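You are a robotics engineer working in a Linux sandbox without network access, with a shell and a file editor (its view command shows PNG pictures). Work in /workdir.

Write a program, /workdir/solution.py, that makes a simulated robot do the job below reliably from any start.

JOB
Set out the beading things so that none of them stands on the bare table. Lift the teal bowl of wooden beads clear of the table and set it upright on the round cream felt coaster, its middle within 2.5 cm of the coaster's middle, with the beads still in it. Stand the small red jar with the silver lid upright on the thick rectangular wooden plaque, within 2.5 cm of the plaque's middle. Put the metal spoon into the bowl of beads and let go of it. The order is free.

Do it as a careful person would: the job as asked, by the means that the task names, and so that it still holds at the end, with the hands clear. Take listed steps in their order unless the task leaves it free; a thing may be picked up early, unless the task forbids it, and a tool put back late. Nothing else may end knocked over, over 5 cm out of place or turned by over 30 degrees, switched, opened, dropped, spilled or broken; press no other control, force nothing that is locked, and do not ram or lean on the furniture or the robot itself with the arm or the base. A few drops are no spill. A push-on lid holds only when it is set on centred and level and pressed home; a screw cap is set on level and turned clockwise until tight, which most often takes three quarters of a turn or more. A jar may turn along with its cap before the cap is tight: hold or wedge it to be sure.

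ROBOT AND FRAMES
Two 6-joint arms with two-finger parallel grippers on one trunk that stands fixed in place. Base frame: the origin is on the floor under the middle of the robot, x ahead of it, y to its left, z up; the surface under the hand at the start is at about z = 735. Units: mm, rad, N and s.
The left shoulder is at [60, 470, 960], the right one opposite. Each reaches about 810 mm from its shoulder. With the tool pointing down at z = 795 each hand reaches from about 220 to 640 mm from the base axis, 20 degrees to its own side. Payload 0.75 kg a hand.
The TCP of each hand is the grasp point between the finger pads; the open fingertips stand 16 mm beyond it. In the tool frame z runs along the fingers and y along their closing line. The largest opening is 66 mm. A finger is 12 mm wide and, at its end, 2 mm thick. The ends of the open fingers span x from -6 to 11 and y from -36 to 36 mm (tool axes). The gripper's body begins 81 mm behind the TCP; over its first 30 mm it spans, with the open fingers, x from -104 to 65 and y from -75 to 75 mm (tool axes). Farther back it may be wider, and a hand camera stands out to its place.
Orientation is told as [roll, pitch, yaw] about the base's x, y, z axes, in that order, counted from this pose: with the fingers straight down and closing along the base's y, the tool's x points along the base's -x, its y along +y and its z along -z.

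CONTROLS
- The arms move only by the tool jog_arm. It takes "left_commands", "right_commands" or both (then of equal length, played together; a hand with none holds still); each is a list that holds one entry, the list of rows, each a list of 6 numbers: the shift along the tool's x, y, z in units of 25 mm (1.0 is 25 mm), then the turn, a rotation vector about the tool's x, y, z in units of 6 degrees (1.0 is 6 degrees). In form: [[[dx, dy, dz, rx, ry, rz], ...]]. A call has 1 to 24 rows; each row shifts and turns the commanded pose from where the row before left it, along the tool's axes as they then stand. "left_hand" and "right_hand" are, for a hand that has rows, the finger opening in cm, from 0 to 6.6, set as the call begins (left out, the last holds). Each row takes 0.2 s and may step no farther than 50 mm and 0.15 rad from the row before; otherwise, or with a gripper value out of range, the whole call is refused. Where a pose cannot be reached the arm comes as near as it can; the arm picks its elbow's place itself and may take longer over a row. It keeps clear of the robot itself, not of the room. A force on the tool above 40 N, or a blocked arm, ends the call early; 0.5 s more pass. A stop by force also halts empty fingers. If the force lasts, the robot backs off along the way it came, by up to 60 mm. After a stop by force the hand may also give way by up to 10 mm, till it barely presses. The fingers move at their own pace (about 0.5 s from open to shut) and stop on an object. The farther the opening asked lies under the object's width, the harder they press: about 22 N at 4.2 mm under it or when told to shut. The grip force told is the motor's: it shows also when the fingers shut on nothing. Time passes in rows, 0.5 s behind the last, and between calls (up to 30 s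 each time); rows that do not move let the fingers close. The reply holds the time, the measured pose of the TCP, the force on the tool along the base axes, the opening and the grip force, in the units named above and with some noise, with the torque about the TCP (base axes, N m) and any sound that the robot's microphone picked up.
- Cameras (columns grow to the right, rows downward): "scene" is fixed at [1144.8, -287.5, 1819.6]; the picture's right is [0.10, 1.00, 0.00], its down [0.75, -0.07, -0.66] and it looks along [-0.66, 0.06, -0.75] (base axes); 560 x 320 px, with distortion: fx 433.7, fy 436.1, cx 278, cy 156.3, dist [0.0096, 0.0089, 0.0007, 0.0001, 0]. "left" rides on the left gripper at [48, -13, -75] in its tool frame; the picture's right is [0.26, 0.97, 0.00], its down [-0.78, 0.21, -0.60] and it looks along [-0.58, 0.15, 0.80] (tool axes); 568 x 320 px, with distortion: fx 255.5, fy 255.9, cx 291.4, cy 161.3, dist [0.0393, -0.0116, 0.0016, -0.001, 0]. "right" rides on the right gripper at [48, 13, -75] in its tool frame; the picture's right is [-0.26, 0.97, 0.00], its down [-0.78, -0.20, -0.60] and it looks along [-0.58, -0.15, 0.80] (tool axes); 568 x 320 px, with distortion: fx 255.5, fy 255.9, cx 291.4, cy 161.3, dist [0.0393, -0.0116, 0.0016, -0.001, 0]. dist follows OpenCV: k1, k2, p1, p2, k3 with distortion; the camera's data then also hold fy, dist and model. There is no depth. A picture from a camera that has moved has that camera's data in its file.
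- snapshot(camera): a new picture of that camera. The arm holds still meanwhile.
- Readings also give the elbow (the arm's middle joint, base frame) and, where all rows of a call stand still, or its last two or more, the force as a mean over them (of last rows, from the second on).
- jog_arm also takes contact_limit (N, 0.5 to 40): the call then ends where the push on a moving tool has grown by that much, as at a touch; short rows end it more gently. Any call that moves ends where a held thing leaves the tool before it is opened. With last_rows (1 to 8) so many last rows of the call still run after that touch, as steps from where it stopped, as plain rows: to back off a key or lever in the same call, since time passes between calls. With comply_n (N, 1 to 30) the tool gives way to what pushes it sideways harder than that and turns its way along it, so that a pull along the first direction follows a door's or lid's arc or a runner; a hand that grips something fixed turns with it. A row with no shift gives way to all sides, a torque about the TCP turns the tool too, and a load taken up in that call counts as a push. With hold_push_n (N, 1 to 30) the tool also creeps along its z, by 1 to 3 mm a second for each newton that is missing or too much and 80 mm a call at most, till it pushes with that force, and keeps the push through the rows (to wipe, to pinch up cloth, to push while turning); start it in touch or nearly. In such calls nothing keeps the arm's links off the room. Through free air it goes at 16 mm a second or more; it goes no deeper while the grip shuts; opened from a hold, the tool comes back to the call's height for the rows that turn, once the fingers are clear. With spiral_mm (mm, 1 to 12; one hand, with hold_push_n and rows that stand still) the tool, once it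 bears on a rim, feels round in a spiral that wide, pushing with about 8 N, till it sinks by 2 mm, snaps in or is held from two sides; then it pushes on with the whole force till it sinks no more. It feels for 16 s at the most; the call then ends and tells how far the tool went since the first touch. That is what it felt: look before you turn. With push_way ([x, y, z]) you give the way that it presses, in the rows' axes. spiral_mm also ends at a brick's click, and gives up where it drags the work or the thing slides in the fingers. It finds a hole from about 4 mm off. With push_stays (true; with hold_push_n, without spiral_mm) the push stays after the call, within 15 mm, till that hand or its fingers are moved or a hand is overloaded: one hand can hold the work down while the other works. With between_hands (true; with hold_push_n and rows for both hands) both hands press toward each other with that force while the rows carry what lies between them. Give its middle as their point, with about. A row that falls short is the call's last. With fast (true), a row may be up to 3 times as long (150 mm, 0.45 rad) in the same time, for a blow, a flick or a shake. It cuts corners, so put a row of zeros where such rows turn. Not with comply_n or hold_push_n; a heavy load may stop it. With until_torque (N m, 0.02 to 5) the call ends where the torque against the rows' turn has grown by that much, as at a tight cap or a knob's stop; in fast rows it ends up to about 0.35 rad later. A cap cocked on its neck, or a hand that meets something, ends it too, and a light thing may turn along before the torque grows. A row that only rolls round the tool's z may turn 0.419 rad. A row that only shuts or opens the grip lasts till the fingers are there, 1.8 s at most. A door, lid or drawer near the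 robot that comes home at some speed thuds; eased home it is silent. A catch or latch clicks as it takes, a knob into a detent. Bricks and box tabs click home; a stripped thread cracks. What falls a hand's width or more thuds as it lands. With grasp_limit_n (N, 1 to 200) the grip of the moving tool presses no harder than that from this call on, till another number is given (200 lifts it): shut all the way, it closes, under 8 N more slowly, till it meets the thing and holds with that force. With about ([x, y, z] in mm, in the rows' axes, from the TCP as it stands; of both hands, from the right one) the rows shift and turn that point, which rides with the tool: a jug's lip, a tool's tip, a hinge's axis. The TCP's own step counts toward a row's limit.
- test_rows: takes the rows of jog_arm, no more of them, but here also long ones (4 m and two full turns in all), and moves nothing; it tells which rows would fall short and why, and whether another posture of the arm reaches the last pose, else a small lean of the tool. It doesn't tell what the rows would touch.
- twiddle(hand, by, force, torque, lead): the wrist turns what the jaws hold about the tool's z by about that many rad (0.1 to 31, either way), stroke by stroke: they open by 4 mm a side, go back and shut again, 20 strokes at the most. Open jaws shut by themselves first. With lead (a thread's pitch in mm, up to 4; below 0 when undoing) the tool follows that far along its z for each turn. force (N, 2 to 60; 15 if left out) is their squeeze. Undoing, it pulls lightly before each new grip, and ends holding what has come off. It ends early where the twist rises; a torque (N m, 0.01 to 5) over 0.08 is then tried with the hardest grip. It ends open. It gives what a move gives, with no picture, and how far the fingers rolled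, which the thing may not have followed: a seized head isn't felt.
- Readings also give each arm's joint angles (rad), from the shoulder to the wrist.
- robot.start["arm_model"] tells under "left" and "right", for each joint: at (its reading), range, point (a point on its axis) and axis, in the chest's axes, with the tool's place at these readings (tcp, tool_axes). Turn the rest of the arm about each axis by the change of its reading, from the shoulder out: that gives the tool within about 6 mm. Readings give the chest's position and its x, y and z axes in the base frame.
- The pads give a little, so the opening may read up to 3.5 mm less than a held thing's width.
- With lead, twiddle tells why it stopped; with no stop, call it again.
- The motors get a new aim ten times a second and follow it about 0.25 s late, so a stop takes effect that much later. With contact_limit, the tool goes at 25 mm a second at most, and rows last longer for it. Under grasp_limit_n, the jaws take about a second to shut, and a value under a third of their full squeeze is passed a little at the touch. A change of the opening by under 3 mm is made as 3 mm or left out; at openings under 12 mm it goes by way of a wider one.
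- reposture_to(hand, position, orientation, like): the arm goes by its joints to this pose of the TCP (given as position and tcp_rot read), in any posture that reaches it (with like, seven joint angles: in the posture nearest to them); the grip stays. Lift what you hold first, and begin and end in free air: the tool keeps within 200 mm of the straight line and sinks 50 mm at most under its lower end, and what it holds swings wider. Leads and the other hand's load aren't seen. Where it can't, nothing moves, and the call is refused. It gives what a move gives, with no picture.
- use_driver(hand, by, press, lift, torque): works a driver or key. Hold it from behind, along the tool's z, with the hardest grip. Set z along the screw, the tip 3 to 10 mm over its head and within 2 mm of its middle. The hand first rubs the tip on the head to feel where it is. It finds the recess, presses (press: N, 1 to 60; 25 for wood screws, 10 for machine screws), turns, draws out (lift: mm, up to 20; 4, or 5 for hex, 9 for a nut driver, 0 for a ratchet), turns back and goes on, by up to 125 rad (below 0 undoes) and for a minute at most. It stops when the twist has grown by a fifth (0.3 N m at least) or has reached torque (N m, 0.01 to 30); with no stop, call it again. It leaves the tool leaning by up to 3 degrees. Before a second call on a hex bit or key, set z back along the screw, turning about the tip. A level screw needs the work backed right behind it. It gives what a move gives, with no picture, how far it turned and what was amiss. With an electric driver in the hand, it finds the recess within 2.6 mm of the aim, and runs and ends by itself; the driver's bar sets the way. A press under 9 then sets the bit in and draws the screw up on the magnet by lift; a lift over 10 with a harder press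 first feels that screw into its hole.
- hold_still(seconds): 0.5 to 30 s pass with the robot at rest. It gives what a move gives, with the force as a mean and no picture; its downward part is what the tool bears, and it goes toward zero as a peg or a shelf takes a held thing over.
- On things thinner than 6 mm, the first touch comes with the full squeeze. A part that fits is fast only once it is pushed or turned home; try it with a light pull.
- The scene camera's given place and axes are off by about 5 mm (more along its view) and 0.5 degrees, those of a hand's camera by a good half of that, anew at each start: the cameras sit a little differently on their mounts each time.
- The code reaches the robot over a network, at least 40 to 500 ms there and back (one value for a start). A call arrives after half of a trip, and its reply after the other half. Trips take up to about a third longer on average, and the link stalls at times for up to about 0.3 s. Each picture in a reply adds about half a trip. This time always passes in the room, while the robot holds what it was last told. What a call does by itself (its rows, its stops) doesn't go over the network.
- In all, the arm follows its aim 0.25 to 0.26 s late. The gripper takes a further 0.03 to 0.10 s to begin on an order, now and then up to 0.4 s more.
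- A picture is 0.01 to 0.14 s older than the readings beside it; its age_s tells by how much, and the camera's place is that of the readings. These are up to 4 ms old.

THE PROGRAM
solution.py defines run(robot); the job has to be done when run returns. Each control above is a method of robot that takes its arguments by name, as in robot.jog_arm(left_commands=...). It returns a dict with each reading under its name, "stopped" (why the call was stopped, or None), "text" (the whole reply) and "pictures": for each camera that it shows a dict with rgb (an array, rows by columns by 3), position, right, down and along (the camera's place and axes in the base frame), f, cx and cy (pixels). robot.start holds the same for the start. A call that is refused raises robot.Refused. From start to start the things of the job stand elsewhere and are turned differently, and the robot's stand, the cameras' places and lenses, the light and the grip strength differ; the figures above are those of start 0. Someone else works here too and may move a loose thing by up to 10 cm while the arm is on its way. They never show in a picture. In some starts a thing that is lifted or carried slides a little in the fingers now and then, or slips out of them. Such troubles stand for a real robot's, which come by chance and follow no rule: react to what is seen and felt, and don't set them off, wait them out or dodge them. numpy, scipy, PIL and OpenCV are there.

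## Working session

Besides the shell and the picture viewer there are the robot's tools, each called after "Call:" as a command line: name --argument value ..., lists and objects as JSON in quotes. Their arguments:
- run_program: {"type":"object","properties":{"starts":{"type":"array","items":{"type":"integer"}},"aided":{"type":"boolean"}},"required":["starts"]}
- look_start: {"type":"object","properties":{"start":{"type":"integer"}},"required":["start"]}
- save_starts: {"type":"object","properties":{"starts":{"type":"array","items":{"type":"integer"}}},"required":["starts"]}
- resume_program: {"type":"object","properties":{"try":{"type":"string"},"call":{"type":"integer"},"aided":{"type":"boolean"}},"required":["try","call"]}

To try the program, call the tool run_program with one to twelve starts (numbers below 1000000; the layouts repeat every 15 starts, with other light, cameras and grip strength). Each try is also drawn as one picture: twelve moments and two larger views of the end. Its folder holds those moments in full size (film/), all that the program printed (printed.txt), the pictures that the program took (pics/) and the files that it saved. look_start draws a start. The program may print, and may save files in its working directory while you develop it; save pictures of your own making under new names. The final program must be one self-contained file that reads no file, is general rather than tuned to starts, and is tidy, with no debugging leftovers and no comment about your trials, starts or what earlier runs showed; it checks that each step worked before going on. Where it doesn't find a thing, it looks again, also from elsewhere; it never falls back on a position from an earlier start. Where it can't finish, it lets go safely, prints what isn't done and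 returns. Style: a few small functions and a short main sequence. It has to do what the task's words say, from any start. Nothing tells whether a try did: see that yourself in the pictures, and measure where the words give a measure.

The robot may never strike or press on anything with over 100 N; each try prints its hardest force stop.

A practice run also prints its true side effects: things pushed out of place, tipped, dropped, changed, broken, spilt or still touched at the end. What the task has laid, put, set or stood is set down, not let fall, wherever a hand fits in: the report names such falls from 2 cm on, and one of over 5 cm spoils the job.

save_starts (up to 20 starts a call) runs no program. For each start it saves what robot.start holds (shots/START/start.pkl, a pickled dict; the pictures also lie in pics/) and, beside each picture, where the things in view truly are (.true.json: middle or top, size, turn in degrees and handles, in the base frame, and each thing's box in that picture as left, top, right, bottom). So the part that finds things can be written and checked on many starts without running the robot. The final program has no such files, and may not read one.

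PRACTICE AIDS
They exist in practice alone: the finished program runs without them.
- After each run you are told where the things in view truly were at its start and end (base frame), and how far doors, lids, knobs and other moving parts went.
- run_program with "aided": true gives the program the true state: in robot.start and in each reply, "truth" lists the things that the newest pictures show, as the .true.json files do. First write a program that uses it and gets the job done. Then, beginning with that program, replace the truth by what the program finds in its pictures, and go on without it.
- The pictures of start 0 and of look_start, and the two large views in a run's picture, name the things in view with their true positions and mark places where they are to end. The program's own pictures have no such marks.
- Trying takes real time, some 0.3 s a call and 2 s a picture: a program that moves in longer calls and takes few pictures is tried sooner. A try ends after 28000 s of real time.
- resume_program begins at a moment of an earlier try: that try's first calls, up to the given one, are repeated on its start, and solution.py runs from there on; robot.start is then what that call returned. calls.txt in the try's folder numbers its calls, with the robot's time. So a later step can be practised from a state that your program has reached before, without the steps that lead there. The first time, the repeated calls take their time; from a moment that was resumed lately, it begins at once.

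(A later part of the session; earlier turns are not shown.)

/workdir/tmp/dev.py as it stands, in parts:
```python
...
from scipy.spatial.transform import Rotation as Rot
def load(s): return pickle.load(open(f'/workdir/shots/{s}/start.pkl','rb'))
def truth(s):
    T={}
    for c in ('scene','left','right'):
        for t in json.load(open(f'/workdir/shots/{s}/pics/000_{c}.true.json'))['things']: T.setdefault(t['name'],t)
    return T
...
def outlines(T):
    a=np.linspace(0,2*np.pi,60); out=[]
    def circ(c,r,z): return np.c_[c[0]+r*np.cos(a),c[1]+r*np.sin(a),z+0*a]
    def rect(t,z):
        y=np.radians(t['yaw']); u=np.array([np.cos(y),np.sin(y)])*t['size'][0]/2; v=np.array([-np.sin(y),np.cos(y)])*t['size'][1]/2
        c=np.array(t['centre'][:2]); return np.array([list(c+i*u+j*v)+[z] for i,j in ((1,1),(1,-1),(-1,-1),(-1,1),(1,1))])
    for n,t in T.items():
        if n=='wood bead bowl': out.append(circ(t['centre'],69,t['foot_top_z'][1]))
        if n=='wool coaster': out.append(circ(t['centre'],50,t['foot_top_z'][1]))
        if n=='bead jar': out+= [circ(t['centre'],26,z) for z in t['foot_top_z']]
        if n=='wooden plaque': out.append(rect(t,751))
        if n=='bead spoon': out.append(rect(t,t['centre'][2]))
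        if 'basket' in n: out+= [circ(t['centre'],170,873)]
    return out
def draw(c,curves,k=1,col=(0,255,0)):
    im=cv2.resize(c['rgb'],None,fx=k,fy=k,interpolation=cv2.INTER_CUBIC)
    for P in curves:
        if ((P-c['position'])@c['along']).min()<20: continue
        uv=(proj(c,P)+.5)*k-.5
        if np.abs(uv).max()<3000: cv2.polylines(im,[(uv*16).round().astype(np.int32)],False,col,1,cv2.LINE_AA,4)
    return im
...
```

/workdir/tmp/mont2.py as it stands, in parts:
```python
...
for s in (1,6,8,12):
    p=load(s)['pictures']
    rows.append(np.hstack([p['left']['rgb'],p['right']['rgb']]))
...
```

View /workdir/tmp/m.png

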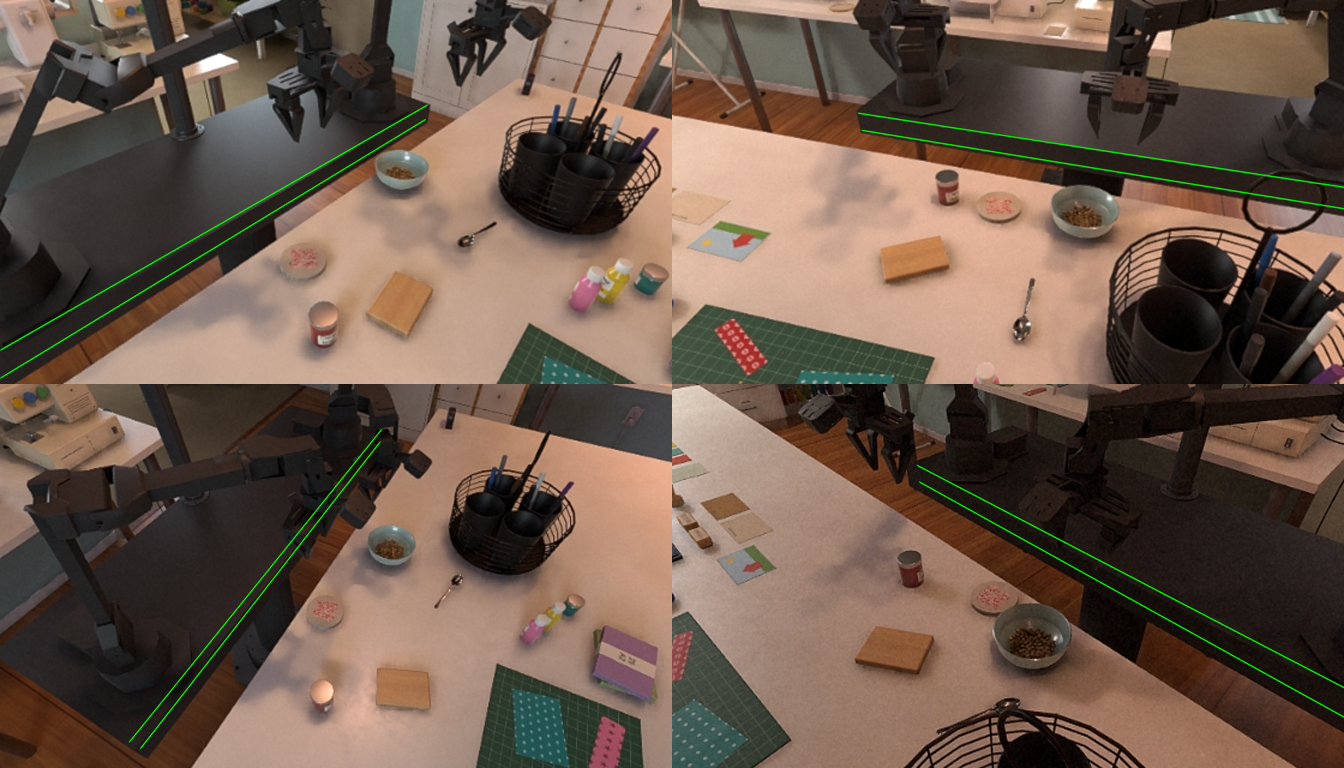

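```bash
mkdir -p /workdir/dev; cd /workdir/dev; cat > p0_head.py <<'E'
"""Set out the beading things: jar on the plaque, bowl on the coaster, spoon in the bowl.

Units are mm and rad, in the base frame.
A hand pose is (x, y, z, roll, pitch, yaw): straight down, then pitched, rolled and yawed.
A thing's place is (x, y, z, yaw) of the middle of its foot.
"""
from collections import namedtuple

import cv2
import numpy as np
from scipy.spatial.transform import Rotation

TABLE = 735.0
SHOULDER = {"left": np.array([60.0, 470.0, 960.0]), "right": np.array([60.0, -470.0, 960.0])}
rad = np.radians


def wrap(angle):
    return (angle + np.pi) % (2 * np.pi) - np.pi


def apart(a, b):
    """Level distance between two places or poses."""
    return float(np.hypot(a[0] - b[0], a[1] - b[1]))


E
cat > p2_plan.py <<'E'
# ---------------------------------------------------------------- planning

# Upright cylinders (radius, height) that enclose each thing.
BULK = {
    "jar": [(27, 66)], "bowl": [(70, 56)], "coaster": [(50, 12)], "plaque": [(72, 16)], "spoon": [(70, 14)],
    "caddy": [(163, 145), (145, 225), (50, 385)],
}
# Balls (x, y, z, radius) that enclose the hand, in tool axes.
FINGERS = [(0, s * y, z, r) for s in (-1, 1) for y, z, r in ((30, -5, 10), (40, -35, 17), (50, -65, 22))]
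BODY = ([(x, y, -101, 22) for x in (-15, 15) for y in (-55, 0, 55)]
        + [(48, 0, -90, 27), (-50, 0, -105, 32), (-80, 0, -110, 32), (0, 0, -150, 42), (0, 0, -200, 48)])

# How each thing is handled. grips: hand poses in the thing's own axes, each with a handicap;
# rest: its (x, y, z, tip) on its base; balls: its bulk in its own axes; opening and held: finger widths.
Handling = namedtuple("Handling", "base grips rest balls opening held")
HANDLING = {
    "jar": Handling(
        "plaque",
        [((-15 * np.sin(p), 0, 55 - 15 * np.cos(p), 0, p, 0), (p + 0.2) ** 2 * 8)
         for p in rad([0, -10, -17, -24, -31])],
        (0, 0, 16, 0), [(0, 0, 22, 30), (0, 0, 45, 30)], 66, (42, 56)),
    "bowl": Handling(
        "coaster",
        [((0, -s * 64, 43, s * rad(16), p, 0), p ** 2 * 12) for s in (-1, 1) for p in rad([-24, -12, 0, 12, 24])],
        (0, 0, 12, 0),
        [(42 * np.cos(a), 42 * np.sin(a), 32, 32) for a in rad(np.arange(0, 360, 45))], 50, (1.5, 9)),
    "spoon": Handling(
        "bowl",
        [((x, 0, 16, r, p, y), r ** 2 * 30 + p ** 2 * 5 + abs(x + 18) / 25 + y / 6)
         for x in (-30, -18, -6) for r in rad([-16, -8, 0, 8, 16])
         for p in rad(np.arange(-36, 37, 9)) for y in (0, np.pi)],
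        (-25, 0, 38, rad(22)), [(x, 0, 10, 14) for x in (-58, -20, 20, 56)], 40, (2.5, 12)),
}
YAWS = rad(np.arange(0, 360, 15))
INFEASIBLE = 1000.0


def tool_axes(poses):
    angles = np.asarray(poses, float)[..., [5, 3, 4]]
    turn = Rotation.from_euler("ZXY", angles.reshape(-1, 3)).as_matrix()
    return turn.reshape(angles.shape[:-1] + (3, 3)) * [-1, 1, -1]


def shifted(poses, shift):
    return poses + np.concatenate([shift, np.zeros_like(shift)], -1)


def raised(poses, height):
    return shifted(poses, np.array([0.0, 0.0, height]))


def backed(poses, distance, aside=0.0):
    """The poses drawn back along the fingers, and aside toward the hand camera."""
    return shifted(poses, tool_axes(poses) @ [aside, 0.0, -distance])


def holding(place, yaws, grips, rest=(0, 0, 0, 0)):
    """Hand poses [yaw, grip] that hold a thing at a place, or at its rest on a base at that place."""
    grips = np.array(grips, float).reshape(-1, 6)
    turn = Rotation.from_euler("z", np.reshape(yaws, (-1, 1))).as_matrix()
    tip = Rotation.from_euler("y", rest[3]).as_matrix()
    points = place[:3] + np.einsum("nij,gj->ngi", turn, grips[:, :3] @ tip.T + rest[:3])
    axes = (turn @ tip)[:, None] @ tool_axes(grips) * [-1, 1, -1]
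    angles = Rotation.from_matrix(axes.reshape(-1, 3, 3)).as_euler("ZXY")[:, [1, 2, 0]]
    return np.concatenate([points, angles.reshape(points.shape)], -1)


def posture(side, poses, axes):
    """Elbow, wrist and the slack to each of the arm's limits (below zero: beyond it)."""
    fingers = axes[..., 2]
    wrist = poses[..., :3] - 200 * fingers
    arm = wrist - SHOULDER[side]
    out, rise = np.hypot(arm[..., 0], arm[..., 1]), arm[..., 2]
    span = np.hypot(out, rise)
    slope = np.arctan2(rise, out) + np.arccos(np.clip((306 ** 2 + span ** 2 - 300 ** 2) / (612 * span), -1, 1))
    elbow = SHOULDER[side] + 306 * np.dstack([np.cos(slope) * arm[..., 0] / out, np.cos(slope) * arm[..., 1] / out,
                                              np.sin(slope)]).reshape(wrist.shape)
    forearm = (wrist - elbow) / np.linalg.norm(wrist - elbow, axis=-1, keepdims=True)
    hinge = np.cross(forearm, fingers)
    level = (hinge[..., 1] * arm[..., 0] - hinge[..., 0] * arm[..., 1]) / out
    bend = np.arctan2(level, (forearm * fingers).sum(-1))
    spin = np.arctan2((hinge * axes[..., 0]).sum(-1), (hinge * axes[..., 1]).sum(-1))
    reach = np.where(rise < 46, 302 + np.sqrt(np.maximum(300 ** 2 - (rise - 46) ** 2, 0)),
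                     np.sqrt(np.maximum(604 ** 2 - rise ** 2, 0)))
    slack = [(reach - out - 8) / 16, (out - 150) / 25, (bend - 0.25) / 0.12, (2.1 - bend) / 0.1,
             (2.9 - abs(spin)) / 0.12]
    return elbow, wrist, slack


def clearance(centres, radii, places, floor=False):
    """Least gap between balls [..., ball] and the things, the robot's platform and maybe the table."""
    x, y, z = np.moveaxis(centres, -1, 0)
    gaps = [np.hypot(np.maximum(x - 160, 0), np.maximum(z - 833, 0))]
    if floor:
        gaps.append(z - TABLE)
    for name, place in places.items():
        off = np.hypot(x - place[0], y - place[1])
        gaps += [np.hypot(np.maximum(off - r, 0), np.maximum(z - place[2] - h, 0)) for r, h in BULK[name]]
    return (np.min(gaps, axis=0) - radii).min(-1)


def strain(side, poses, places, touched=(), load=()):
    """Cost of each pose: it grows near the arm's limits and near things that are not to be touched."""
    axes = tool_axes(poses)
    elbow, wrist, slack = posture(side, poses, axes)
    others = {name: place for name, place in places.items() if name not in touched}
    for balls, things, floor in ((FINGERS + list(load), others, False), (BODY, places, True)):
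        balls = np.array(balls, float)
        centres = poses[..., None, :3] + np.einsum("...ij,bj->...bi", axes, balls[:, :3])
        slack.append((clearance(centres, balls[:, 3], things, floor) - 4) / 14)
    slack.append((clearance(np.linspace(elbow, wrist, 5, axis=-2), 45, places) - 4) / 20)
    slack = np.array(slack)
    return (5 * np.exp(-np.maximum(slack, 0)) + (slack < 0) * INFEASIBLE * (1 - slack)).sum(0)


def load_balls(name, grip):
    """The held thing's bulk in tool axes."""
    grip = np.array(grip, float)
    return [(*(tool_axes(grip).T @ (ball[:3] - grip[:3])), ball[3]) for ball in HANDLING[name].balls]


def pick_costs(side, name, grips, places):
    """Hand poses [yaw, grip] that take the thing where it is, and their costs."""
    yaws = [places[name][3]] if name == "spoon" else YAWS
    poses = holding(places[name], yaws, grips)
    stages = np.array([poses, backed(poses, 50), backed(poses, 120, 25), raised(poses, 60)])
    others = {other: place for other, place in places.items() if other != "spoon"}
    return poses, strain(side, stages, others, touched=(name, HANDLING[name].base, "coaster", "plaque")).max(0)


def put_costs(side, name, grips, places):
    """Hand poses [yaw, grip] that set the thing on its base, and their costs."""
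    handling = HANDLING[name]
    poses = holding(places[handling.base], YAWS, grips, handling.rest)
    stages = np.array([poses, raised(poses, 50), backed(poses, 100)])
    others = {other: place for other, place in places.items() if other != name}
    return poses, strain(side, stages, others, touched=(handling.base,)).max(0)


E
cat > /workdir/tmp/t_plan.py <<'E'
from dev import *
exec(open('/workdir/dev/p0_head.py').read()+open('/workdir/dev/p2_plan.py').read())
import time
NM={'bowl':'wood bead bowl','jar':'bead jar','coaster':'wool coaster','plaque':'wooden plaque','spoon':'bead spoon','caddy':'turning tool caddy basket'}
CAD={6:(654,385),7:(604,386),9:(654,385)}
def true_places(s):
    T=truth(s); P={}
    for k,n in NM.items():
        for ss in range(s%15,75,15):
            t=(T if k!='caddy' else truth(ss)).get(n)
            if t: P[k]=np.array([*t['centre'][:2],735,rad(t.get('yaw',0))]); break
    if 'caddy' not in P: P['caddy']=np.array([*CAD[s%15],735,0.])
    return P
def best(name,P):
    out=[]
    for side in SHOULDER:
        G=[g for g,_ in HANDLING[name].grips]; H=np.array([h for _,h in HANDLING[name].grips])
        p,c=pick_costs(side,name,G,P); q,d=put_costs(side,name,G,P)
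        tot=c.min(0)+d.min(0)+H; i=tot.argmin()
        out.append(f"{side[0]} {tot[i]:7.1f} ({min(c.min(0)[i],99):4.1f},{min(d.min(0)[i],99):4.1f}) x{G[i][0]:4.0f} {np.degrees(G[i][3:]).round().astype(int)}" if tot[i]<1000 else '-')
    return '  |  '.join(out)
if __name__=='__main__':
  q=np.array([368,-390.8,815.3,0,rad(-33),rad(14)]); print('stall',posture('right',q,tool_axes(q))[2])
  for s in range(15):
    P=true_places(s); t=time.time()
    print(s,'jar   ',best('jar',P)); P['jar']=P['plaque']+[0,0,16,0]
    print('   bowl  ',best('bowl',P)); print('   spoon1',best('spoon',P)); P['bowl']=P['coaster']+[0,0,12,0]
    print('   spoon2',best('spoon',P), round(time.time()-t,1))
E
cd /workdir/tmp; python3 t_plan.py
```

```text
stall [np.float64(24.001445059288493), np.float64(2.3638613656687584), np.float64(-3.2382319439943363), np.float64(22.385878332793204), np.float64(-1.72812206820638)]
0 jar    -  |  r     0.9 ( 0.6, 0.3) x   4 [  0 -17   0]
   bowl   -  |  r     0.2 ( 0.2, 0.0) x   0 [16  0  0]
   spoon1 l     8.7 ( 6.4, 0.1) x -30 [  8 -27   0]  |  r     1.9 ( 1.0, 0.4) x -18 [  0   0 180]
   spoon2 -  |  r     2.0 ( 1.0, 0.5) x -18 [  0   0 180] 0.7
1 jar    -  |  r     0.5 ( 0.5, 0.0) x   3 [  0 -10   0]
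   bowl   l     2.1 ( 0.3, 1.3) x   0 [-16 -12   0]  |  r     0.3 ( 0.2, 0.1) x   0 [-16   0   0]
   spoon1 -  |  r     4.2 ( 2.3, 0.2) x -18 [  8 -27   0]
   spoon2 -  |  r     4.2 ( 2.3, 0.3) x -18 [  8 -27   0] 0.7
2 jar    -  |  r     0.5 ( 0.5, 0.0) x   3 [  0 -10   0]
   bowl   l     7.5 ( 0.5, 4.9) x   0 [-16 -24   0]  |  r     0.3 ( 0.2, 0.1) x   0 [-16   0   0]
   spoon1 -  |  r     5.9 ( 2.5, 0.1) x -30 [-16 -18   0]
   spoon2 -  |  r     6.0 ( 2.5, 0.2) x -30 [-16 -18   0] 0.9
3 jar    -  |  r     6.7 ( 0.8, 5.0) x   8 [  0 -31   0]
   bowl   l     2.7 ( 0.3, 1.9) x   0 [-16 -12   0]  |  r     0.4 ( 0.2, 0.2) x   0 [-16   0   0]
   spoon1 l     6.1 ( 3.2, 1.2) x  -6 [  8  -9 180]  |  -
   spoon2 -  |  - 0.7
4 jar    -  |  r     0.8 ( 0.6, 0.1) x   4 [  0 -17   0]
   bowl   -  |  r     0.5 ( 0.3, 0.2) x   0 [-16   0   0]
   spoon1 -  |  -
   spoon2 -  |  - 0.7
5 jar    -  |  r     1.1 ( 0.7, 0.0) x   6 [  0 -24   0]
   bowl   -  |  r     0.2 ( 0.2, 0.1) x   0 [16  0  0]
   spoon1 -  |  -
   spoon2 -  |  - 0.7
6 jar    -  |  r     2.6 ( 0.7, 1.0) x   8 [  0 -31   0]
   bowl   l     0.3 ( 0.2, 0.0) x   0 [-16   0   0]  |  r     6.4 ( 4.3, 0.0) x   0 [16 24  0]
   spoon1 l     7.1 ( 3.4, 0.3) x  -6 [ 16   9 180]  |  -
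   spoon2 l     7.5 ( 2.3, 1.7) x -30 [ 16   9 180]  |  - 0.6
7 jar    -  |  r     0.8 ( 0.6, 0.1) x   4 [  0 -17   0]
   bowl   l     0.3 ( 0.2, 0.1) x   0 [-16   0   0]  |  r     0.5 ( 0.4, 0.1) x   0 [-16   0   0]
   spoon1 -  |  -
   spoon2 -  |  - 0.6
8 jar    -  |  r     0.7 ( 0.6, 0.1) x   4 [  0 -17   0]
   bowl   l     0.3 ( 0.2, 0.1) x   0 [-16   0   0]  |  r     0.4 ( 0.2, 0.1) x   0 [16  0  0]
   spoon1 l     8.4 ( 5.3, 2.1) x  -6 [ 0 18  0]  |  -
   spoon2 l     8.4 ( 4.0, 2.8) x  -6 [-8 18  0]  |  - 0.7
9 jar    -  |  r     1.1 ( 0.6, 0.5) x   4 [  0 -17   0]
   bowl   l     1.2 ( 0.2, 1.1) x   0 [-16   0   0]  |  r     1.6 ( 1.5, 0.0) x   0 [16  0  0]
   spoon1 l     5.2 ( 1.3, 1.0) x  -6 [16  9  0]  |  -
   spoon2 l     9.2 ( 1.1, 4.8) x  -6 [16 18  0]  |  - 0.7
10 jar    -  |  r     1.4 ( 0.6, 0.4) x   6 [  0 -24   0]
   bowl   -  |  r     0.8 ( 0.3, 0.0) x   0 [ 16 -12   0]
   spoon1 l     4.1 ( 1.1, 1.2) x  -6 [  8  -9 180]  |  -
   spoon2 -  |  - 0.7
11 jar    -  |  r     0.7 ( 0.5, 0.2) x   3 [  0 -10   0]
   bowl   l     0.4 ( 0.2, 0.2) x   0 [-16   0   0]  |  r     2.1 ( 1.5, 0.0) x   0 [16 12  0]
   spoon1 -  |  -
   spoon2 -  |  - 0.7
12 jar    -  |  r     1.1 ( 0.6, 0.1) x   6 [  0 -24   0]
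   bowl   -  |  r     0.2 ( 0.2, 0.0) x   0 [-16   0   0]
   spoon1 -  |  r     4.5 ( 2.7, 0.2) x -30 [  0 -27   0]
   spoon2 -  |  r     4.3 ( 2.6, 0.2) x -30 [ -8 -18   0] 0.7
13 jar    -  |  r     2.5 ( 0.7, 0.9) x   8 [  0 -31   0]
   bowl   l     0.4 ( 0.2, 0.2) x   0 [16  0  0]  |  -
   spoon1 l     2.7 ( 1.2, 0.9) x  -6 [0 9 0]  |  -
   spoon2 l     2.9 ( 1.2, 1.1) x  -6 [0 9 0]  |  - 0.7
14 jar    -  |  r     1.1 ( 0.6, 0.5) x   4 [  0 -17   0]
   bowl   l     5.0 ( 0.4, 2.5) x   0 [16 24  0]  |  r     0.6 ( 0.5, 0.2) x   0 [16  0  0]
   spoon1 -  |  -
   spoon2 -  |  - 0.7
```

```bash
cd /workdir/tmp; cat > a.py <<'E'
from t_plan import *
G=[((x, 0, 16, r, p, y), r ** 2 * 20 + p ** 2 * 4 + abs(x + 18) / 25 + y / 6)
         for x in (-30, -18, -6, 6) for r in rad(np.arange(-32,33,8))
         for p in rad(np.arange(-45, 46, 9)) for y in (0, np.pi)]
HANDLING['spoon']=HANDLING['spoon']._replace(grips=G)
for s in range(15):
    P=true_places(s); P['jar']=P['plaque']+[0,0,16,0]
    print(s,'direct',best('spoon',P))
    o=[]
    for side in SHOULDER:
        p,c=pick_costs(side,'spoon',[g for g,_ in G],P); t=c[0]+[h for _,h in G]
        for i in np.argsort(t)[:2]:
            if t[i]<100: o.append(f'{side[0]} {t[i]:.1f} ({c[0,i]:.1f}) x{G[i][0][0]} {np.degrees(G[i][0][3:]).round().astype(int)}')
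    print('    pick',' | '.join(o))
E
python3 a.py
```

```text
0 direct l     8.2 ( 6.4, 0.1) x -30 [  8 -27   0]  |  r     1.9 ( 1.0, 0.4) x -18 [  0   0 180]
    pick l 8.1 (6.4) x-30 [  8 -27   0] | l 9.2 (6.9) x-30 [ -8  27 180] | r 1.4 (1.3) x-18 [0 9 0] | r 1.5 (1.0) x-18 [  0   0 180]
1 direct l    16.4 ( 7.9, 0.2) x -30 [-32 -36   0]  |  r     3.8 ( 2.2, 0.3) x -18 [  8 -27   0]
    pick l 16.2 (7.9) x-30 [-32 -36   0] | l 18.2 (10.6) x-30 [-32 -27   0] | r 3.5 (2.2) x-18 [  8 -27   0] | r 4.1 (2.2) x-18 [ 16 -18   0]
2 direct l    11.4 ( 6.0, 2.5) x   6 [-16  18   0]  |  r     5.1 ( 2.5, 0.1) x -30 [-16 -18   0]
    pick l 7.8 (5.5) x6 [-8 27  0] | l 8.5 (5.1) x6 [ 16 -18 180] | r 4.9 (2.5) x-30 [-16 -18   0] | r 5.0 (3.0) x-18 [-16 -18   0]
3 direct l     5.9 ( 2.3, 1.7) x   6 [  8  -9 180]  |  -
    pick l 3.7 (1.7) x-18 [-16  18   0] | l 3.9 (1.6) x6 [  8 -18 180]
4 direct l    13.1 ( 6.4, 4.5) x   6 [ 8 27  0]  |  -
    pick l 7.8 (3.7) x6 [16 36  0] | l 8.6 (6.4) x6 [ 8 27  0]
5 direct l    14.3 ( 6.2, 0.8) x   6 [32 -9  0]  |  r    13.4 ( 5.7, 2.8) x   6 [24 18  0]
    pick l 13.5 (6.7) x-6 [32  0  0] | l 13.5 (6.2) x6 [32 -9  0] | r 8.5 (3.1) x6 [24 27  0] | r 9.0 (3.1) x6 [-24 -27 180]
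6 direct l     6.3 ( 3.4, 0.3) x  -6 [ 16   9 180]  |  -
    pick l 6.1 (3.4) x-6 [ 16   9 180] | l 6.2 (3.6) x-30 [ 16   0 180]
7 direct -  |  -
    pick r 7.0 (4.0) x6 [  0 -36 180] | r 7.4 (4.0) x6 [  8 -36 180]
8 direct l     7.5 ( 4.0, 2.2) x   6 [ 0 18  0]  |  -
    pick l 5.2 (3.3) x6 [  0 -18 180] | l 5.4 (4.0) x6 [ 0 18  0]
9 direct l     4.6 ( 1.6, 0.5) x   6 [16  0  0]  |  -
    pick l 3.6 (1.5) x-6 [16  9  0] | l 3.9 (1.2) x6 [16  9  0]
10 direct l     4.1 ( 1.5, 0.7) x   6 [  8   0 180]  |  -
    pick l 3.4 (1.5) x6 [  8   0 180] | l 3.9 (1.9) x6 [  8  -9 180]
11 direct l     9.1 ( 3.8, 0.8) x  -6 [ 24   0 180]  |  -
    pick l 8.4 (3.8) x-6 [ 24   0 180] | l 9.0 (4.3) x-6 [ 24  -9 180]
12 direct l    15.5 ( 7.9, 2.5) x   6 [ 24  -9 180]  |  r     3.6 ( 1.7, 0.1) x -30 [ -8 -27   0]
    pick l 13.0 (7.9) x6 [ 24  -9 180] | r 3.5 (1.7) x-30 [ -8 -27   0] | r 3.5 (2.3) x-30 [ -8 -18   0]
13 direct l     2.6 ( 0.6, 0.9) x   6 [0 9 0]  |  -
    pick l 1.2 (0.8) x-18 [ 0 18  0] | l 1.4 (0.6) x-18 [ 8 18  0]
14 direct -  |  -
    pick l 10.5 (6.6) x6 [  0 -45 180] | l 11.3 (7.0) x6 [ -8 -45 180]
```

```bash
cd /workdir/dev; cat > p1_vision.py <<'E'
# ---------------------------------------------------------------- seeing

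def ring(radius, z, count=24, start=0.0, end=360.0):
    angles = rad(start + (end - start) * (np.arange(count) + 0.5) / count)
    return np.c_[radius * np.cos(angles), radius * np.sin(angles), np.full(count, z)]


def disc(radius, z):
    return np.vstack([ring(radius, z, 12), ring(0.6 * radius, z, 8), ring(0.2 * radius, z, 3)])


def line(a, b, count=8):
    return np.linspace(a, b, count)


def frame(x, y, z):
    corners = [(x, y, z), (-x, y, z), (-x, -y, z), (x, -y, z), (x, y, z)]
    return [line(a, b, 10)[1:-1] for a, b in zip(corners, corners[1:])]


def mirrored(points):
    return [points, points * [1, -1, 1]]


# A thing's look in its own axes: outlines, and patches (cue, points, weight) of which the first marks candidates.
# It comes back to itself after a turn by `period`; round things (period 0) have their x toward the camera.
Look = namedtuple("Look", "period outlines patches least")
SPOON_HEAD = ring(1, 1, 20, -150, 150) * [24, 14, 10] + [46, 0, 0]
SPOON_STEM = line((18, 0, 8), (-66, 0, 6), 16)
LOOKS = {
    "bowl": Look(0, [ring(68.5, 56, 60)],
                 [("wood", disc(24, 22), 0.4), ("wood", ring(58, 50), -0.4), ("teal", ring(58, 50), 0.3)], 0.5),
    "coaster": Look(0, [ring(50, 12, 40)],
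                    [("pink", disc(22, 12), 0.7), ("pink", ring(44, 12), -0.7), ("plain", ring(44, 12), 0.2)], 0.5),
    "jar": Look(0, [ring(26, 66, 32), *mirrored(line((0, 25, 4), (0, 25, 30), 4))],
                [("red", np.vstack([ring(24, z, 7, -60, 60) for z in (10, 25, 40)]), 0.5),
                 ("red", disc(18, 66), -0.3), ("red", ring(38, 0, 9, -70, 70), -0.5),
                 ("plain", ring(38, 0, 9, -70, 70), 0.1)], 0.5),
    "plaque": Look(np.pi, frame(59, 41.5, 16),
                   [("wood", np.vstack([disc(20, 16), *frame(50, 33, 16)]), 0.5),
                    ("wood", np.vstack(frame(74, 56, 8)), -0.5)], 0.5),
    "spoon": Look(2 * np.pi, [SPOON_HEAD, *mirrored(line((18, 2.2, 8), (-66, 4.2, 6), 16))],
                  [("metal", SPOON_STEM, 0.5), ("metal", disc(1, 1) * [20, 11, 7] + [46, 0, 0], 0.4),
                   ("metal", np.vstack(mirrored(SPOON_STEM + [0, 12, 0])), -0.5),
                   ("metal", np.vstack([ring(1, 1, 10, -130, 130) * [33, 22, 8] + [46, 0, 0],
                                        line((-76, 0, 5), (-88, 0, 5), 5)]), -0.4)], 0.5),
    "caddy": Look(0, [ring(158, 140, 40, 80, 280), ring(140, 20, 20, -70, 70)],
                  [("wire", np.vstack([disc(110, 130), disc(120, 30)]), 0.5), ("wire", ring(146, 140, 30, 80, 280), 0.3),
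                   ("wire", np.vstack([ring(178, 140, 30, 80, 280), ring(165, 20, 15, -70, 70)]), -0.6)], 0.2),
}


def ramp(values, low, high):
    return np.clip((values - low) / (high - low), 0, 1)


def blur(image, sigma):
    return cv2.GaussianBlur(image, (0, 0), sigma)


def square(size):
    return np.ones((int(size) | 1,) * 2, np.uint8)


class View:
    """One picture, turned into maps of colour cues (relative to the table's colour) and of edge directions."""

    def __init__(self, picture, fingertips=None):
        self.camera, self.fingertips = picture, fingertips
        self.pixel = (picture["position"][2] - TABLE) / picture["f"] * 1.25
        logs = np.log(blur(picture["rgb"].astype(np.float32), 0.7) + 8)
        light = logs.mean(2)
        r, g, b = np.moveaxis(logs - np.median(logs[light > np.percentile(light, 75)], 0), 2, 0)
        red, blue, light = r - g, b - g, (r + g + b) / 3
        hidden = self.big_dark_things(light < -1.35)
        shade = cv2.morphologyEx(light, cv2.MORPH_BLACKHAT, square(36 / self.pixel))
        cues = {
            "wood": ramp(-blue, 0.1, 0.24) * ramp(red, 0.0, 0.1) * ramp(red, 0.5, 0.38),
            "teal": ramp(-red, 0.0, 0.12),
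            "red": ramp(red, 0.1, 0.35) * ramp(blue, -0.28, -0.16) * ramp(light, -0.25, -0.5),
            "pink": ramp(red, 0.1, 0.22) * ramp(abs(blue), 0.25, 0.15) * ramp(light, -0.9, -0.6),
            "plain": ramp(abs(red), 0.25, 0.15) * ramp(abs(blue), 0.3, 0.2) * ramp(light, -1.1, -0.8),
            "metal": ramp(shade, 0.15, 0.6) * ramp(np.hypot(red, blue), 0.4, 0.25),
        }
        self.cues = {name: blur((cue * ~hidden).astype(np.float32), 0.6) for name, cue in cues.items()}
        self.cues["wire"] = cv2.morphologyEx(ramp(-light, 0.7, 1.1), cv2.MORPH_CLOSE, square(30 / self.pixel))
        self.cues["seen"] = (~hidden).astype(np.float32)
        dx, dy = (cv2.Sobel(logs, -1, *order, scale=1 / 8) for order in ((1, 0), (0, 1)))
        xx, yy, xy = ((a * b).mean(2) for a, b in ((dx, dx), (dy, dy), (dx, dy)))
        self.edges = blur(np.dstack([yy - xx, -2 * xy]) * (~hidden / (xx + yy + 0.025 ** 2))[..., None], 1.0)

    @staticmethod
    def big_dark_things(dark):
        """The robot's own parts and the caddy, which hide what lies behind them."""
        solid = cv2.morphologyEx(dark.astype(np.uint8), cv2.MORPH_OPEN, square(5))
        _, labels, stats, _ = cv2.connectedComponentsWithStats(solid)
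        big = (stats[:, cv2.CC_STAT_AREA] > 2000)[labels] & (solid > 0)
        return cv2.dilate(big.astype(np.uint8), square(7)) > 0

    def project(self, points):
        camera = self.camera
        x, y, z = np.moveaxis((points - camera["position"]) @ np.array(
            [camera["right"], camera["down"], camera["along"]]).T, -1, 0)
        x, y = (np.clip(v / np.maximum(z, 1), -1.6, 1.6) for v in (x, y))
        k1, k2, p1, p2, k3 = camera.get("dist", (0,) * 5)
        r = x * x + y * y
        gain = 1 + r * (k1 + r * (k2 + r * k3))
        u = camera["cx"] + camera["f"] * (x * gain + 2 * p1 * x * y + p2 * (r + 2 * x * x))
        v = camera["cy"] + camera.get("fy", camera["f"]) * (y * gain + p1 * (r + 2 * y * y) + 2 * p2 * x * y)
        return np.stack([u, v], -1).astype(np.float32)

    def pixels(self, look, points, fits):
        """Where the points show for each fit (x, y, z, yaw, and the hand's unknown lean about x and y)."""
        toward = self.camera["position"][:2] - fits[:, :2]
        yaw = fits[:, 3:4] if look.period else np.arctan2(toward[:, 1:], toward[:, :1])
        x, y, z = points.T
        world = fits[:, None, :3] + np.stack([x * np.cos(yaw) - y * np.sin(yaw), x * np.sin(yaw) + y * np.cos(yaw),
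                                              z + 0 * yaw], -1)
        if self.fingertips is not None:
            world += np.cross((fits[:, [4, 5, 5]] * [1, 1, 0])[:, None], world - self.fingertips)
        return self.project(world)

    def match(self, look, fits):
        """How well the picture shows the look at each fit."""
        def sample(image, pixels):
            return cv2.remap(image, pixels, None, cv2.INTER_LINEAR)

        along = []
        for outline in look.outlines:
            pixels = self.pixels(look, outline, fits)
            du, dv = np.moveaxis(np.gradient(pixels, axis=1), -1, 0)
            way = np.stack([du * du - dv * dv, 2 * du * dv], -1) / (du * du + dv * dv + 1e-6)[..., None]
            along.append((sample(self.edges, pixels) * way).sum(-1))
        score = 0.7 * np.hstack(along).mean(1)
        for cue, points, weight in look.patches:
            score += weight * sample(self.cues[cue], self.pixels(look, points, fits)).mean(1)
        return score

    def find(self, look, spots, z, yaws=None):
        """The best place of the look at or near the spots (x, y), and its score."""
        cue, points, _ = look.patches[0]
        fits = np.c_[spots, np.full(len(spots), z), np.zeros((len(spots), 3))]
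        marks = cv2.dilate(self.cues[cue], square(14 / self.pixel))
        middle = self.pixels(look, points.mean(0)[None] * [1, 1, 1] if not look.period else points[:1] * [0, 0, 1], fits)
        if len(fits) > 1500:
            fits = fits[np.concatenate([cv2.remap(marks, m, None, cv2.INTER_LINEAR)[:, 0]
                                        for m in np.array_split(middle, 8)]) > 0.3]
        if yaws is None:
            yaws = np.arange(0, look.period, rad(9)) if look.period else [0.0]
        fits = np.vstack([fits + [0, 0, 0, yaw, 0, 0] for yaw in yaws])
        if not len(fits):
            return None, 0.0
        scores = np.concatenate([self.match(look, part) for part in np.array_split(fits, len(fits) // 4000 + 1)])
        found = []
        for _ in range(4):
            best = fits[scores.argmax()]
            found.append(self.refine(look, best))
            scores[(np.hypot(*(fits - best)[:, :2].T) < 12) & (abs(wrap(fits[:, 3] - best[3])) < 1)] = -9
        return max(found, key=lambda result: result[1])

    def refine(self, look, fit):
        """Shrinking random search round a fit. A hand camera's height and lean are only roughly known."""
        doubt = np.array([4.0, 0.05, 0.05]) * (self.fingertips is not None)
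        spread = np.array([4, 4, doubt[0], 0.07, *doubt[1:] * 0.6])
        random, prior = np.random.default_rng(0), fit[[2, 4, 5]]
        for _ in range(14):
            fits = fit + spread * random.normal(size=(200, 6))
            scores = self.match(look, fits) - 0.012 * (((fits[:, [2, 4, 5]] - prior) / (doubt + 1e-9)) ** 2).sum(1)
            elite = fits[np.argsort(-scores)[:12]]
            fit, spread = elite.mean(0), 0.5 * spread + 0.6 * elite.std(0)
        return fit[:4], float(scores.max())


def grid(centre, half_x, half_y, step):
    x, y = np.meshgrid(np.arange(-half_x, half_x + 1, step), np.arange(-half_y, half_y + 1, step))
    return np.c_[x.ravel(), y.ravel()] + centre[:2]


WORKTOP = grid(np.array([480.0, 0.0]), 260, 560, 4)


E
cat > /workdir/tmp/t_vis.py <<'E'
from t_plan import *
exec(open('/workdir/dev/p1_vision.py').read())
import dev
from multiprocessing import Pool
def one(s):
    v=View(load(s)['pictures']['scene']); P=true_places(s); out={}
    for n in NAMES:
        t=time.time()
        spots=WORKTOP if n!='caddy' else grid(np.array([600.,200]),200,500,10)
        f,sc=v.find(LOOKS[n],spots,TABLE)
        if f is None: f=np.zeros(4)
        far=spots[np.hypot(*(spots-P[n][:2]).T)>(60 if n!='spoon' else 100)]
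        f2,s2=v.find(LOOKS[n],far,TABLE)
        per=LOOKS[n].period
        dy=np.degrees((f[3]-P[n][3]+per/2)%per-per/2) if per else 0
        out[n]=(*(f-P[n])[:2],dy,sc,s2,time.time()-t,*(f2[:2] if f2 is not None else (0,0)))
    return out
if __name__=='__main__':
    NAMES=sys.argv[1].split(',') if len(sys.argv)>1 else list(LOOKS)
    S=sorted(int(x) for x in __import__('os').listdir('/workdir/shots'))
    cv2.setNumThreads(1)
    R=Pool(2).map(one,S)
    np.set_printoptions(precision=2,suppress=True,linewidth=200)
    for n in NAMES:
        A=np.array([r[n] for r in R]); e=np.hypot(A[:,0],A[:,1])
        ref=np.array([np.median([r[m][:2] for m in NAMES if m!='caddy'] or [(0,0)],0) for r in R]); e2=np.hypot(*(A[:,:2]-ref).T)
        print(n,'err med/max',np.median(e).round(1),e.max().round(1),'rel',np.median(e2).round(1),np.sort(e2)[-3:],'yaw',np.sort(abs(A[:,2]))[-3:],'t',A[:,5].mean().round(1))
        print('   low',[(S[i],round(float(A[i,3]),2)) for i in np.argsort(A[:,3])[:5]],'med',np.median(A[:,3]).round(2))
        print('   false',[(S[i],round(float(A[i,4]),2),A[i,6:].round().astype(int).tolist()) for i in np.argsort(-A[:,4])[:4]])
        print('   bad',[(S[i],A[i,:4].round(2).tolist()) for i in range(len(S)) if e2[i]>(12 if n!='caddy' else 25) or abs(A[i,2])>12])
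E
cd /workdir/tmp; time OMP_NUM_THREADS=1 python3 t_vis.py
```

```text
bowl err med/max 9.8 30.7 rel 3.2 [12.92 14.25 14.95] yaw [0. 0. 0.] t 0.3
   low [(58, 0.76), (29, 0.85), (22, 0.89), (64, 0.91), (34, 0.92)] med 1.06
   false [(72, 0.58, [614, -236]), (0, 0.57, [572, -167]), (35, 0.57, [561, -269]), (53, 0.57, [558, -172])]
   bad [(0, [5.81, -20.29, 0.0, 1.02]), (19, [0.07, -1.67, 0.0, 0.97]), (73, [9.02, -6.72, 0.0, 0.94])]
coaster err med/max 9.7 27.5 rel 2.2 [ 6.01  7.22 12.53] yaw [0. 0. 0.] t 0.2
   low [(4, 0.87), (50, 1.0), (41, 1.01), (58, 1.01), (68, 1.01)] med 1.15
   false [(55, 0.81, [413, -233]), (38, 0.67, [391, -287]), (47, 0.67, [387, -334]), (51, 0.65, [521, -234])]
   bad [(4, [-0.23, 16.02, 0.0, 0.87])]
jar err med/max 8.5 494.8 rel 2.8 [  9.83 120.06 487.  ] yaw [0. 0. 0.] t 0.2
   low [(60, 0.28), (28, 0.29), (70, 0.5), (56, 0.52), (30, 0.52)] med 0.92
   false [(26, 0.98, [423, -356]), (32, 0.43, [740, -449]), (74, 0.43, [739, 20]), (59, 0.42, [735, 17])]
   bad [(28, [283.66, 405.45, 0.0, 0.29]), (60, [-23.59, 115.21, 0.0, 0.28])]
plaque err med/max 8.0 401.4 rel 1.6 [  5.56   6.9  410.59] yaw [1.42 1.42 4.54] t 1.1
   low [(26, 0.6), (69, 0.92), (4, 0.96), (60, 0.97), (44, 0.97)] med 1.02
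   false [(23, 0.73, [220, 514]), (21, 0.71, [222, 455]), (55, 0.69, [326, 21]), (72, 0.68, [330, 50])]
   bad [(26, [-200.68, 347.68, -4.54, 0.6])]
spoon err med/max 10.0 737.0 rel 2.8 [534.82 637.47 725.5 ] yaw [162.53 163.23 171.91] t 2.1
   low [(39, 0.74), (73, 0.76), (24, 0.8), (40, 0.82), (53, 0.83)] med 1.07
   false [(32, 1.02, [574, -537]), (23, 1.01, [477, 415]), (36, 1.0, [482, 507]), (15, 1.0, [332, 508])]
   bad [(1, [-80.72, 139.08, -2.1, 0.94]), (2, [-169.06, 496.24, -35.6, 0.97]), (7, [-180.91, 607.21, -134.9, 0.92]), (11, [-82.28, 375.22, -154.08, 0.99]), (17, [-118.25, 430.94, -171.91, 0.99]), (18, [-132.85, 397.45, -69.17, 0.89]), (23, [-46.14, 347.94, 132.22, 1.01]), (24, [-143.89, 282.41, -134.83, 0.8]), (26, [-366.83, -639.19, 24.16, 0.88]), (36, [-100.71, 347.19, -136.29, 1.0]), (38, [-91.87, 464.62, -87.36, 0.87]), (39, [-101.39, 193.59, -91.03, 0.74]), (40, [-94.38, 290.82, -162.53, 0.82]), (44, [-184.58, 450.94, 157.77, 0.88]), (53, [-51.1, 308.9, 135.9, 0.83]), (55, [-79.15, 284.05, -161.2, 0.87]), (66, [-100.02, 379.34, 33.14, 0.98]), (70, [-71.63, 289.6, -163.23, 0.9]), (73, [-30.82, 73.25, 74.94, 0.76])]
caddy err med/max 25.0 546.3 rel 23.9 [527.93 538.12 542.02] yaw [0. 0. 0.] t 0.3
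   low [(54, 0.15), (69, 0.17), (25, 0.2), (29, 0.21), (39, 0.24)] med 0.82
   false [(53, 0.92, [661, 262]), (0, 0.91, [613, 209]), (70, 0.91, [617, 311]), (5, 0.9, [606, 205])]
   bad [(3, [-101.13, -6.51, 0.0, 0.32]), (4, [8.01, -22.13, 0.0, 0.82]), (5, [1.61, -29.66, 0.0, 0.9]), (7, [100.76, -76.96, 0.0, 0.87]), (8, [-90.58, -101.55, 0.0, 0.26]), (9, [-92.87, -38.01, 0.0, 0.34]), (11, [-1.02, -32.21, 0.0, 0.84]), (12, [-80.5, -107.49, 0.0, 0.46]), (13, [-0.98, -25.92, 0.0, 0.78]), (17, [0.33, -31.32, 0.0, 0.84]), (22, [-32.41, -75.45, 0.0, 0.36]), (23, [-3.27, -35.99, 0.0, 0.83]), (25, [-116.64, -187.03, 0.0, 0.2]), (29, [-141.81, -192.09, 0.0, 0.21]), (31, [5.71, -38.47, 0.0, 0.78]), (37, [105.34, -88.44, 0.0, 0.89]), (39, [-79.44, -71.98, 0.0, 0.24]), (41, [-27.7, 49.43, 0.0, 0.8]), (44, [-3.78, -16.46, 0.0, 0.87]), (48, [149.27, -525.52, 0.0, 0.29]), (49, [80.04, 254.01, 0.0, 0.56]), (50, [-44.35, -21.1, 0.0, 0.71]), (52, [-230.82, -361.67, 0.0, 0.32]), (54, [149.04, -512.33, 0.0, 0.15]), (55, [10.61, -28.23, 0.0, 0.88]), (64, [-27.2, 58.95, 0.0, 0.84]), (66, [4.23, 45.96, 0.0, 0.79]), (67, [-218.31, -276.93, 0.0, 0.29]), (68, [-2.57, -14.58, 0.0, 0.82]), (69, [147.95, -479.98, 0.0, 0.17]), (71, [-121.16, -147.57, 0.0, 0.24]), (73, [152.27, -516.11, 0.0, 0.35])]
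real	2m53.141s
user	5m2.933s
sys	0m2.422s
```

```bash
cd /workdir/tmp; cat > crop.py <<'E'
from t_vis import *
def crop(pic,p,cue=None,half=70,view=None,size=200):
    v=view or View(pic); u=v.project(np.array([p[0],p[1],765.]))
    h=max(12,int(half/np.linalg.norm(pic['position']-[p[0],p[1],750])*pic['f']))
    f=lambda im:cv2.resize(cv2.getRectSubPix(im,(2*h,2*h),(float(u[0]),float(u[1]))),(size,size),interpolation=cv2.INTER_CUBIC)
    out=[f(np.ascontiguousarray(pic['rgb']))]
    if cue: out.append(f(np.dstack([(v.cues[cue]*255).astype(np.uint8)]*3)))
    return np.hstack(out)
if __name__=='__main__':
    ims=[]
    for a in sys.argv[1:]:
        s,n,*r=a.split(':'); s=int(s)
        p=true_places(s)[n] if not r else np.array(eval(r[0]))
        im=crop(load(s)['pictures']['scene'],p,LOOKS[n].patches[0][0],90 if n!='caddy' else 300,size=170); cv2.putText(im,a,(3,14),0,.5,(255,255,0),1); ims.append(im)
    grid_=dev.grid; grid_(ims,4)
E
python3 crop.py 28:jar 60:jar 70:jar 56:jar 30:jar 26:jar 26:plaque 69:plaque 23:plaque:220,514 0:bowl 58:bowl 73:bowl 4:coaster 55:coaster:413,-233 32:spoon:574,-537 23:spoon:477,415 39:spoon 73:spoon 24:spoon 53:spoon
```

```text
(no output)
```

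View /workdir/tmp/m.png

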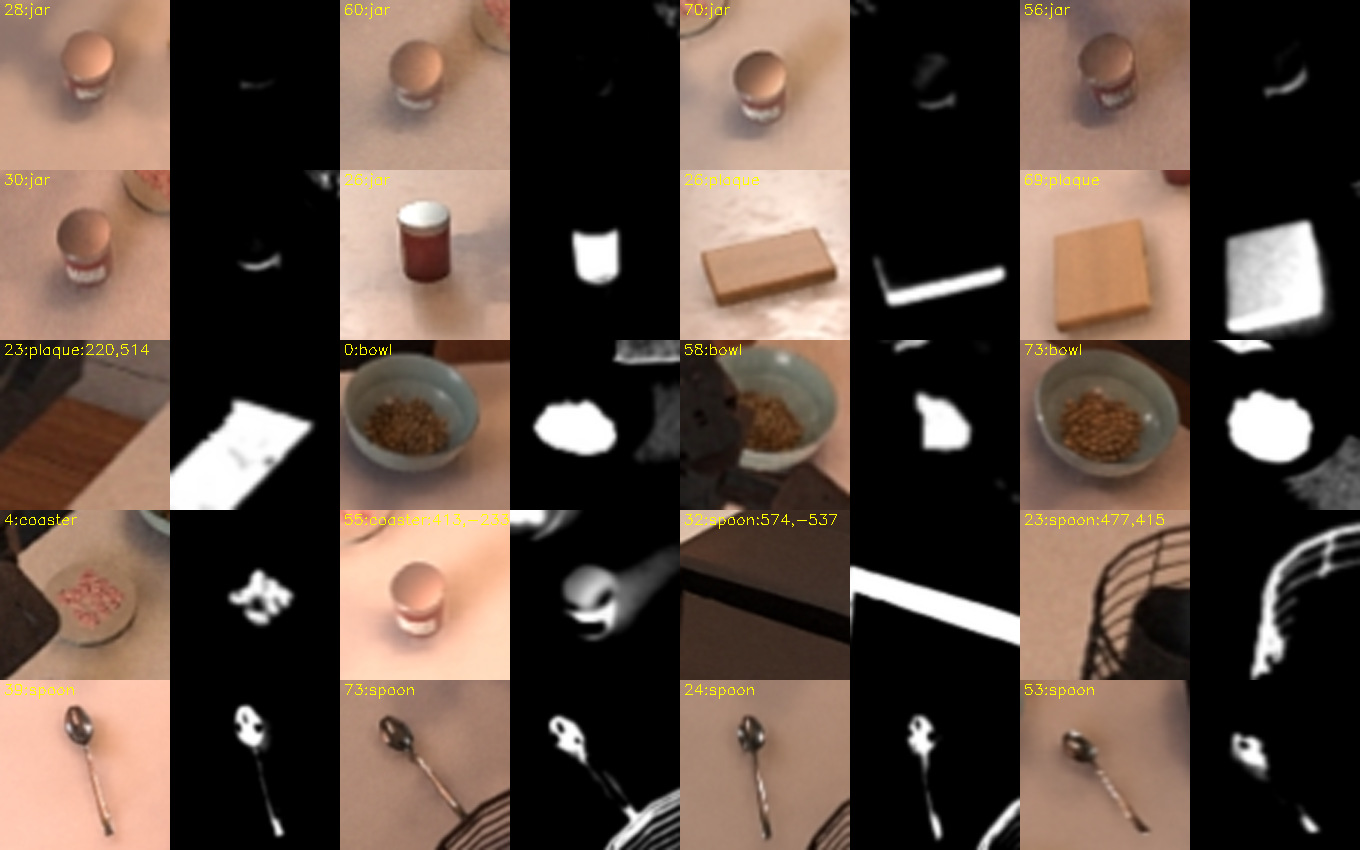

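```bash
cd /workdir/tmp; cat > a.py <<'E'
from t_vis import *
ims=[]
for s in (3,8,23,25,52,48,49,37):
    d=load(s); P=true_places(s)['caddy']
    for cam in ('scene','left'):
        pic=d['pictures'][cam]; v=View(pic)
        im=draw(pic,[ring(158,140,60)+P[:3],ring(140,20,60)+P[:3]])
        w=np.dstack([(v.cues['wire']*255).astype(np.uint8)]*3)
        ims.append(cv2.resize((im*.7+w*[0,0,.3]).astype(np.uint8),None,fx=.6,fy=.6,interpolation=cv2.INTER_AREA))
for n in (114,116,119,121,129,132,137,141):
    ims.append(cv2.resize(cv2.imread(f'/workdir/runs/006_start0/pics/{n}_right.png')[:,:,::-1],None,fx=.6,fy=.6,interpolation=cv2.INTER_AREA))
dev.grid(ims,4)
E
python3 a.py
```

```text
(no output)
```

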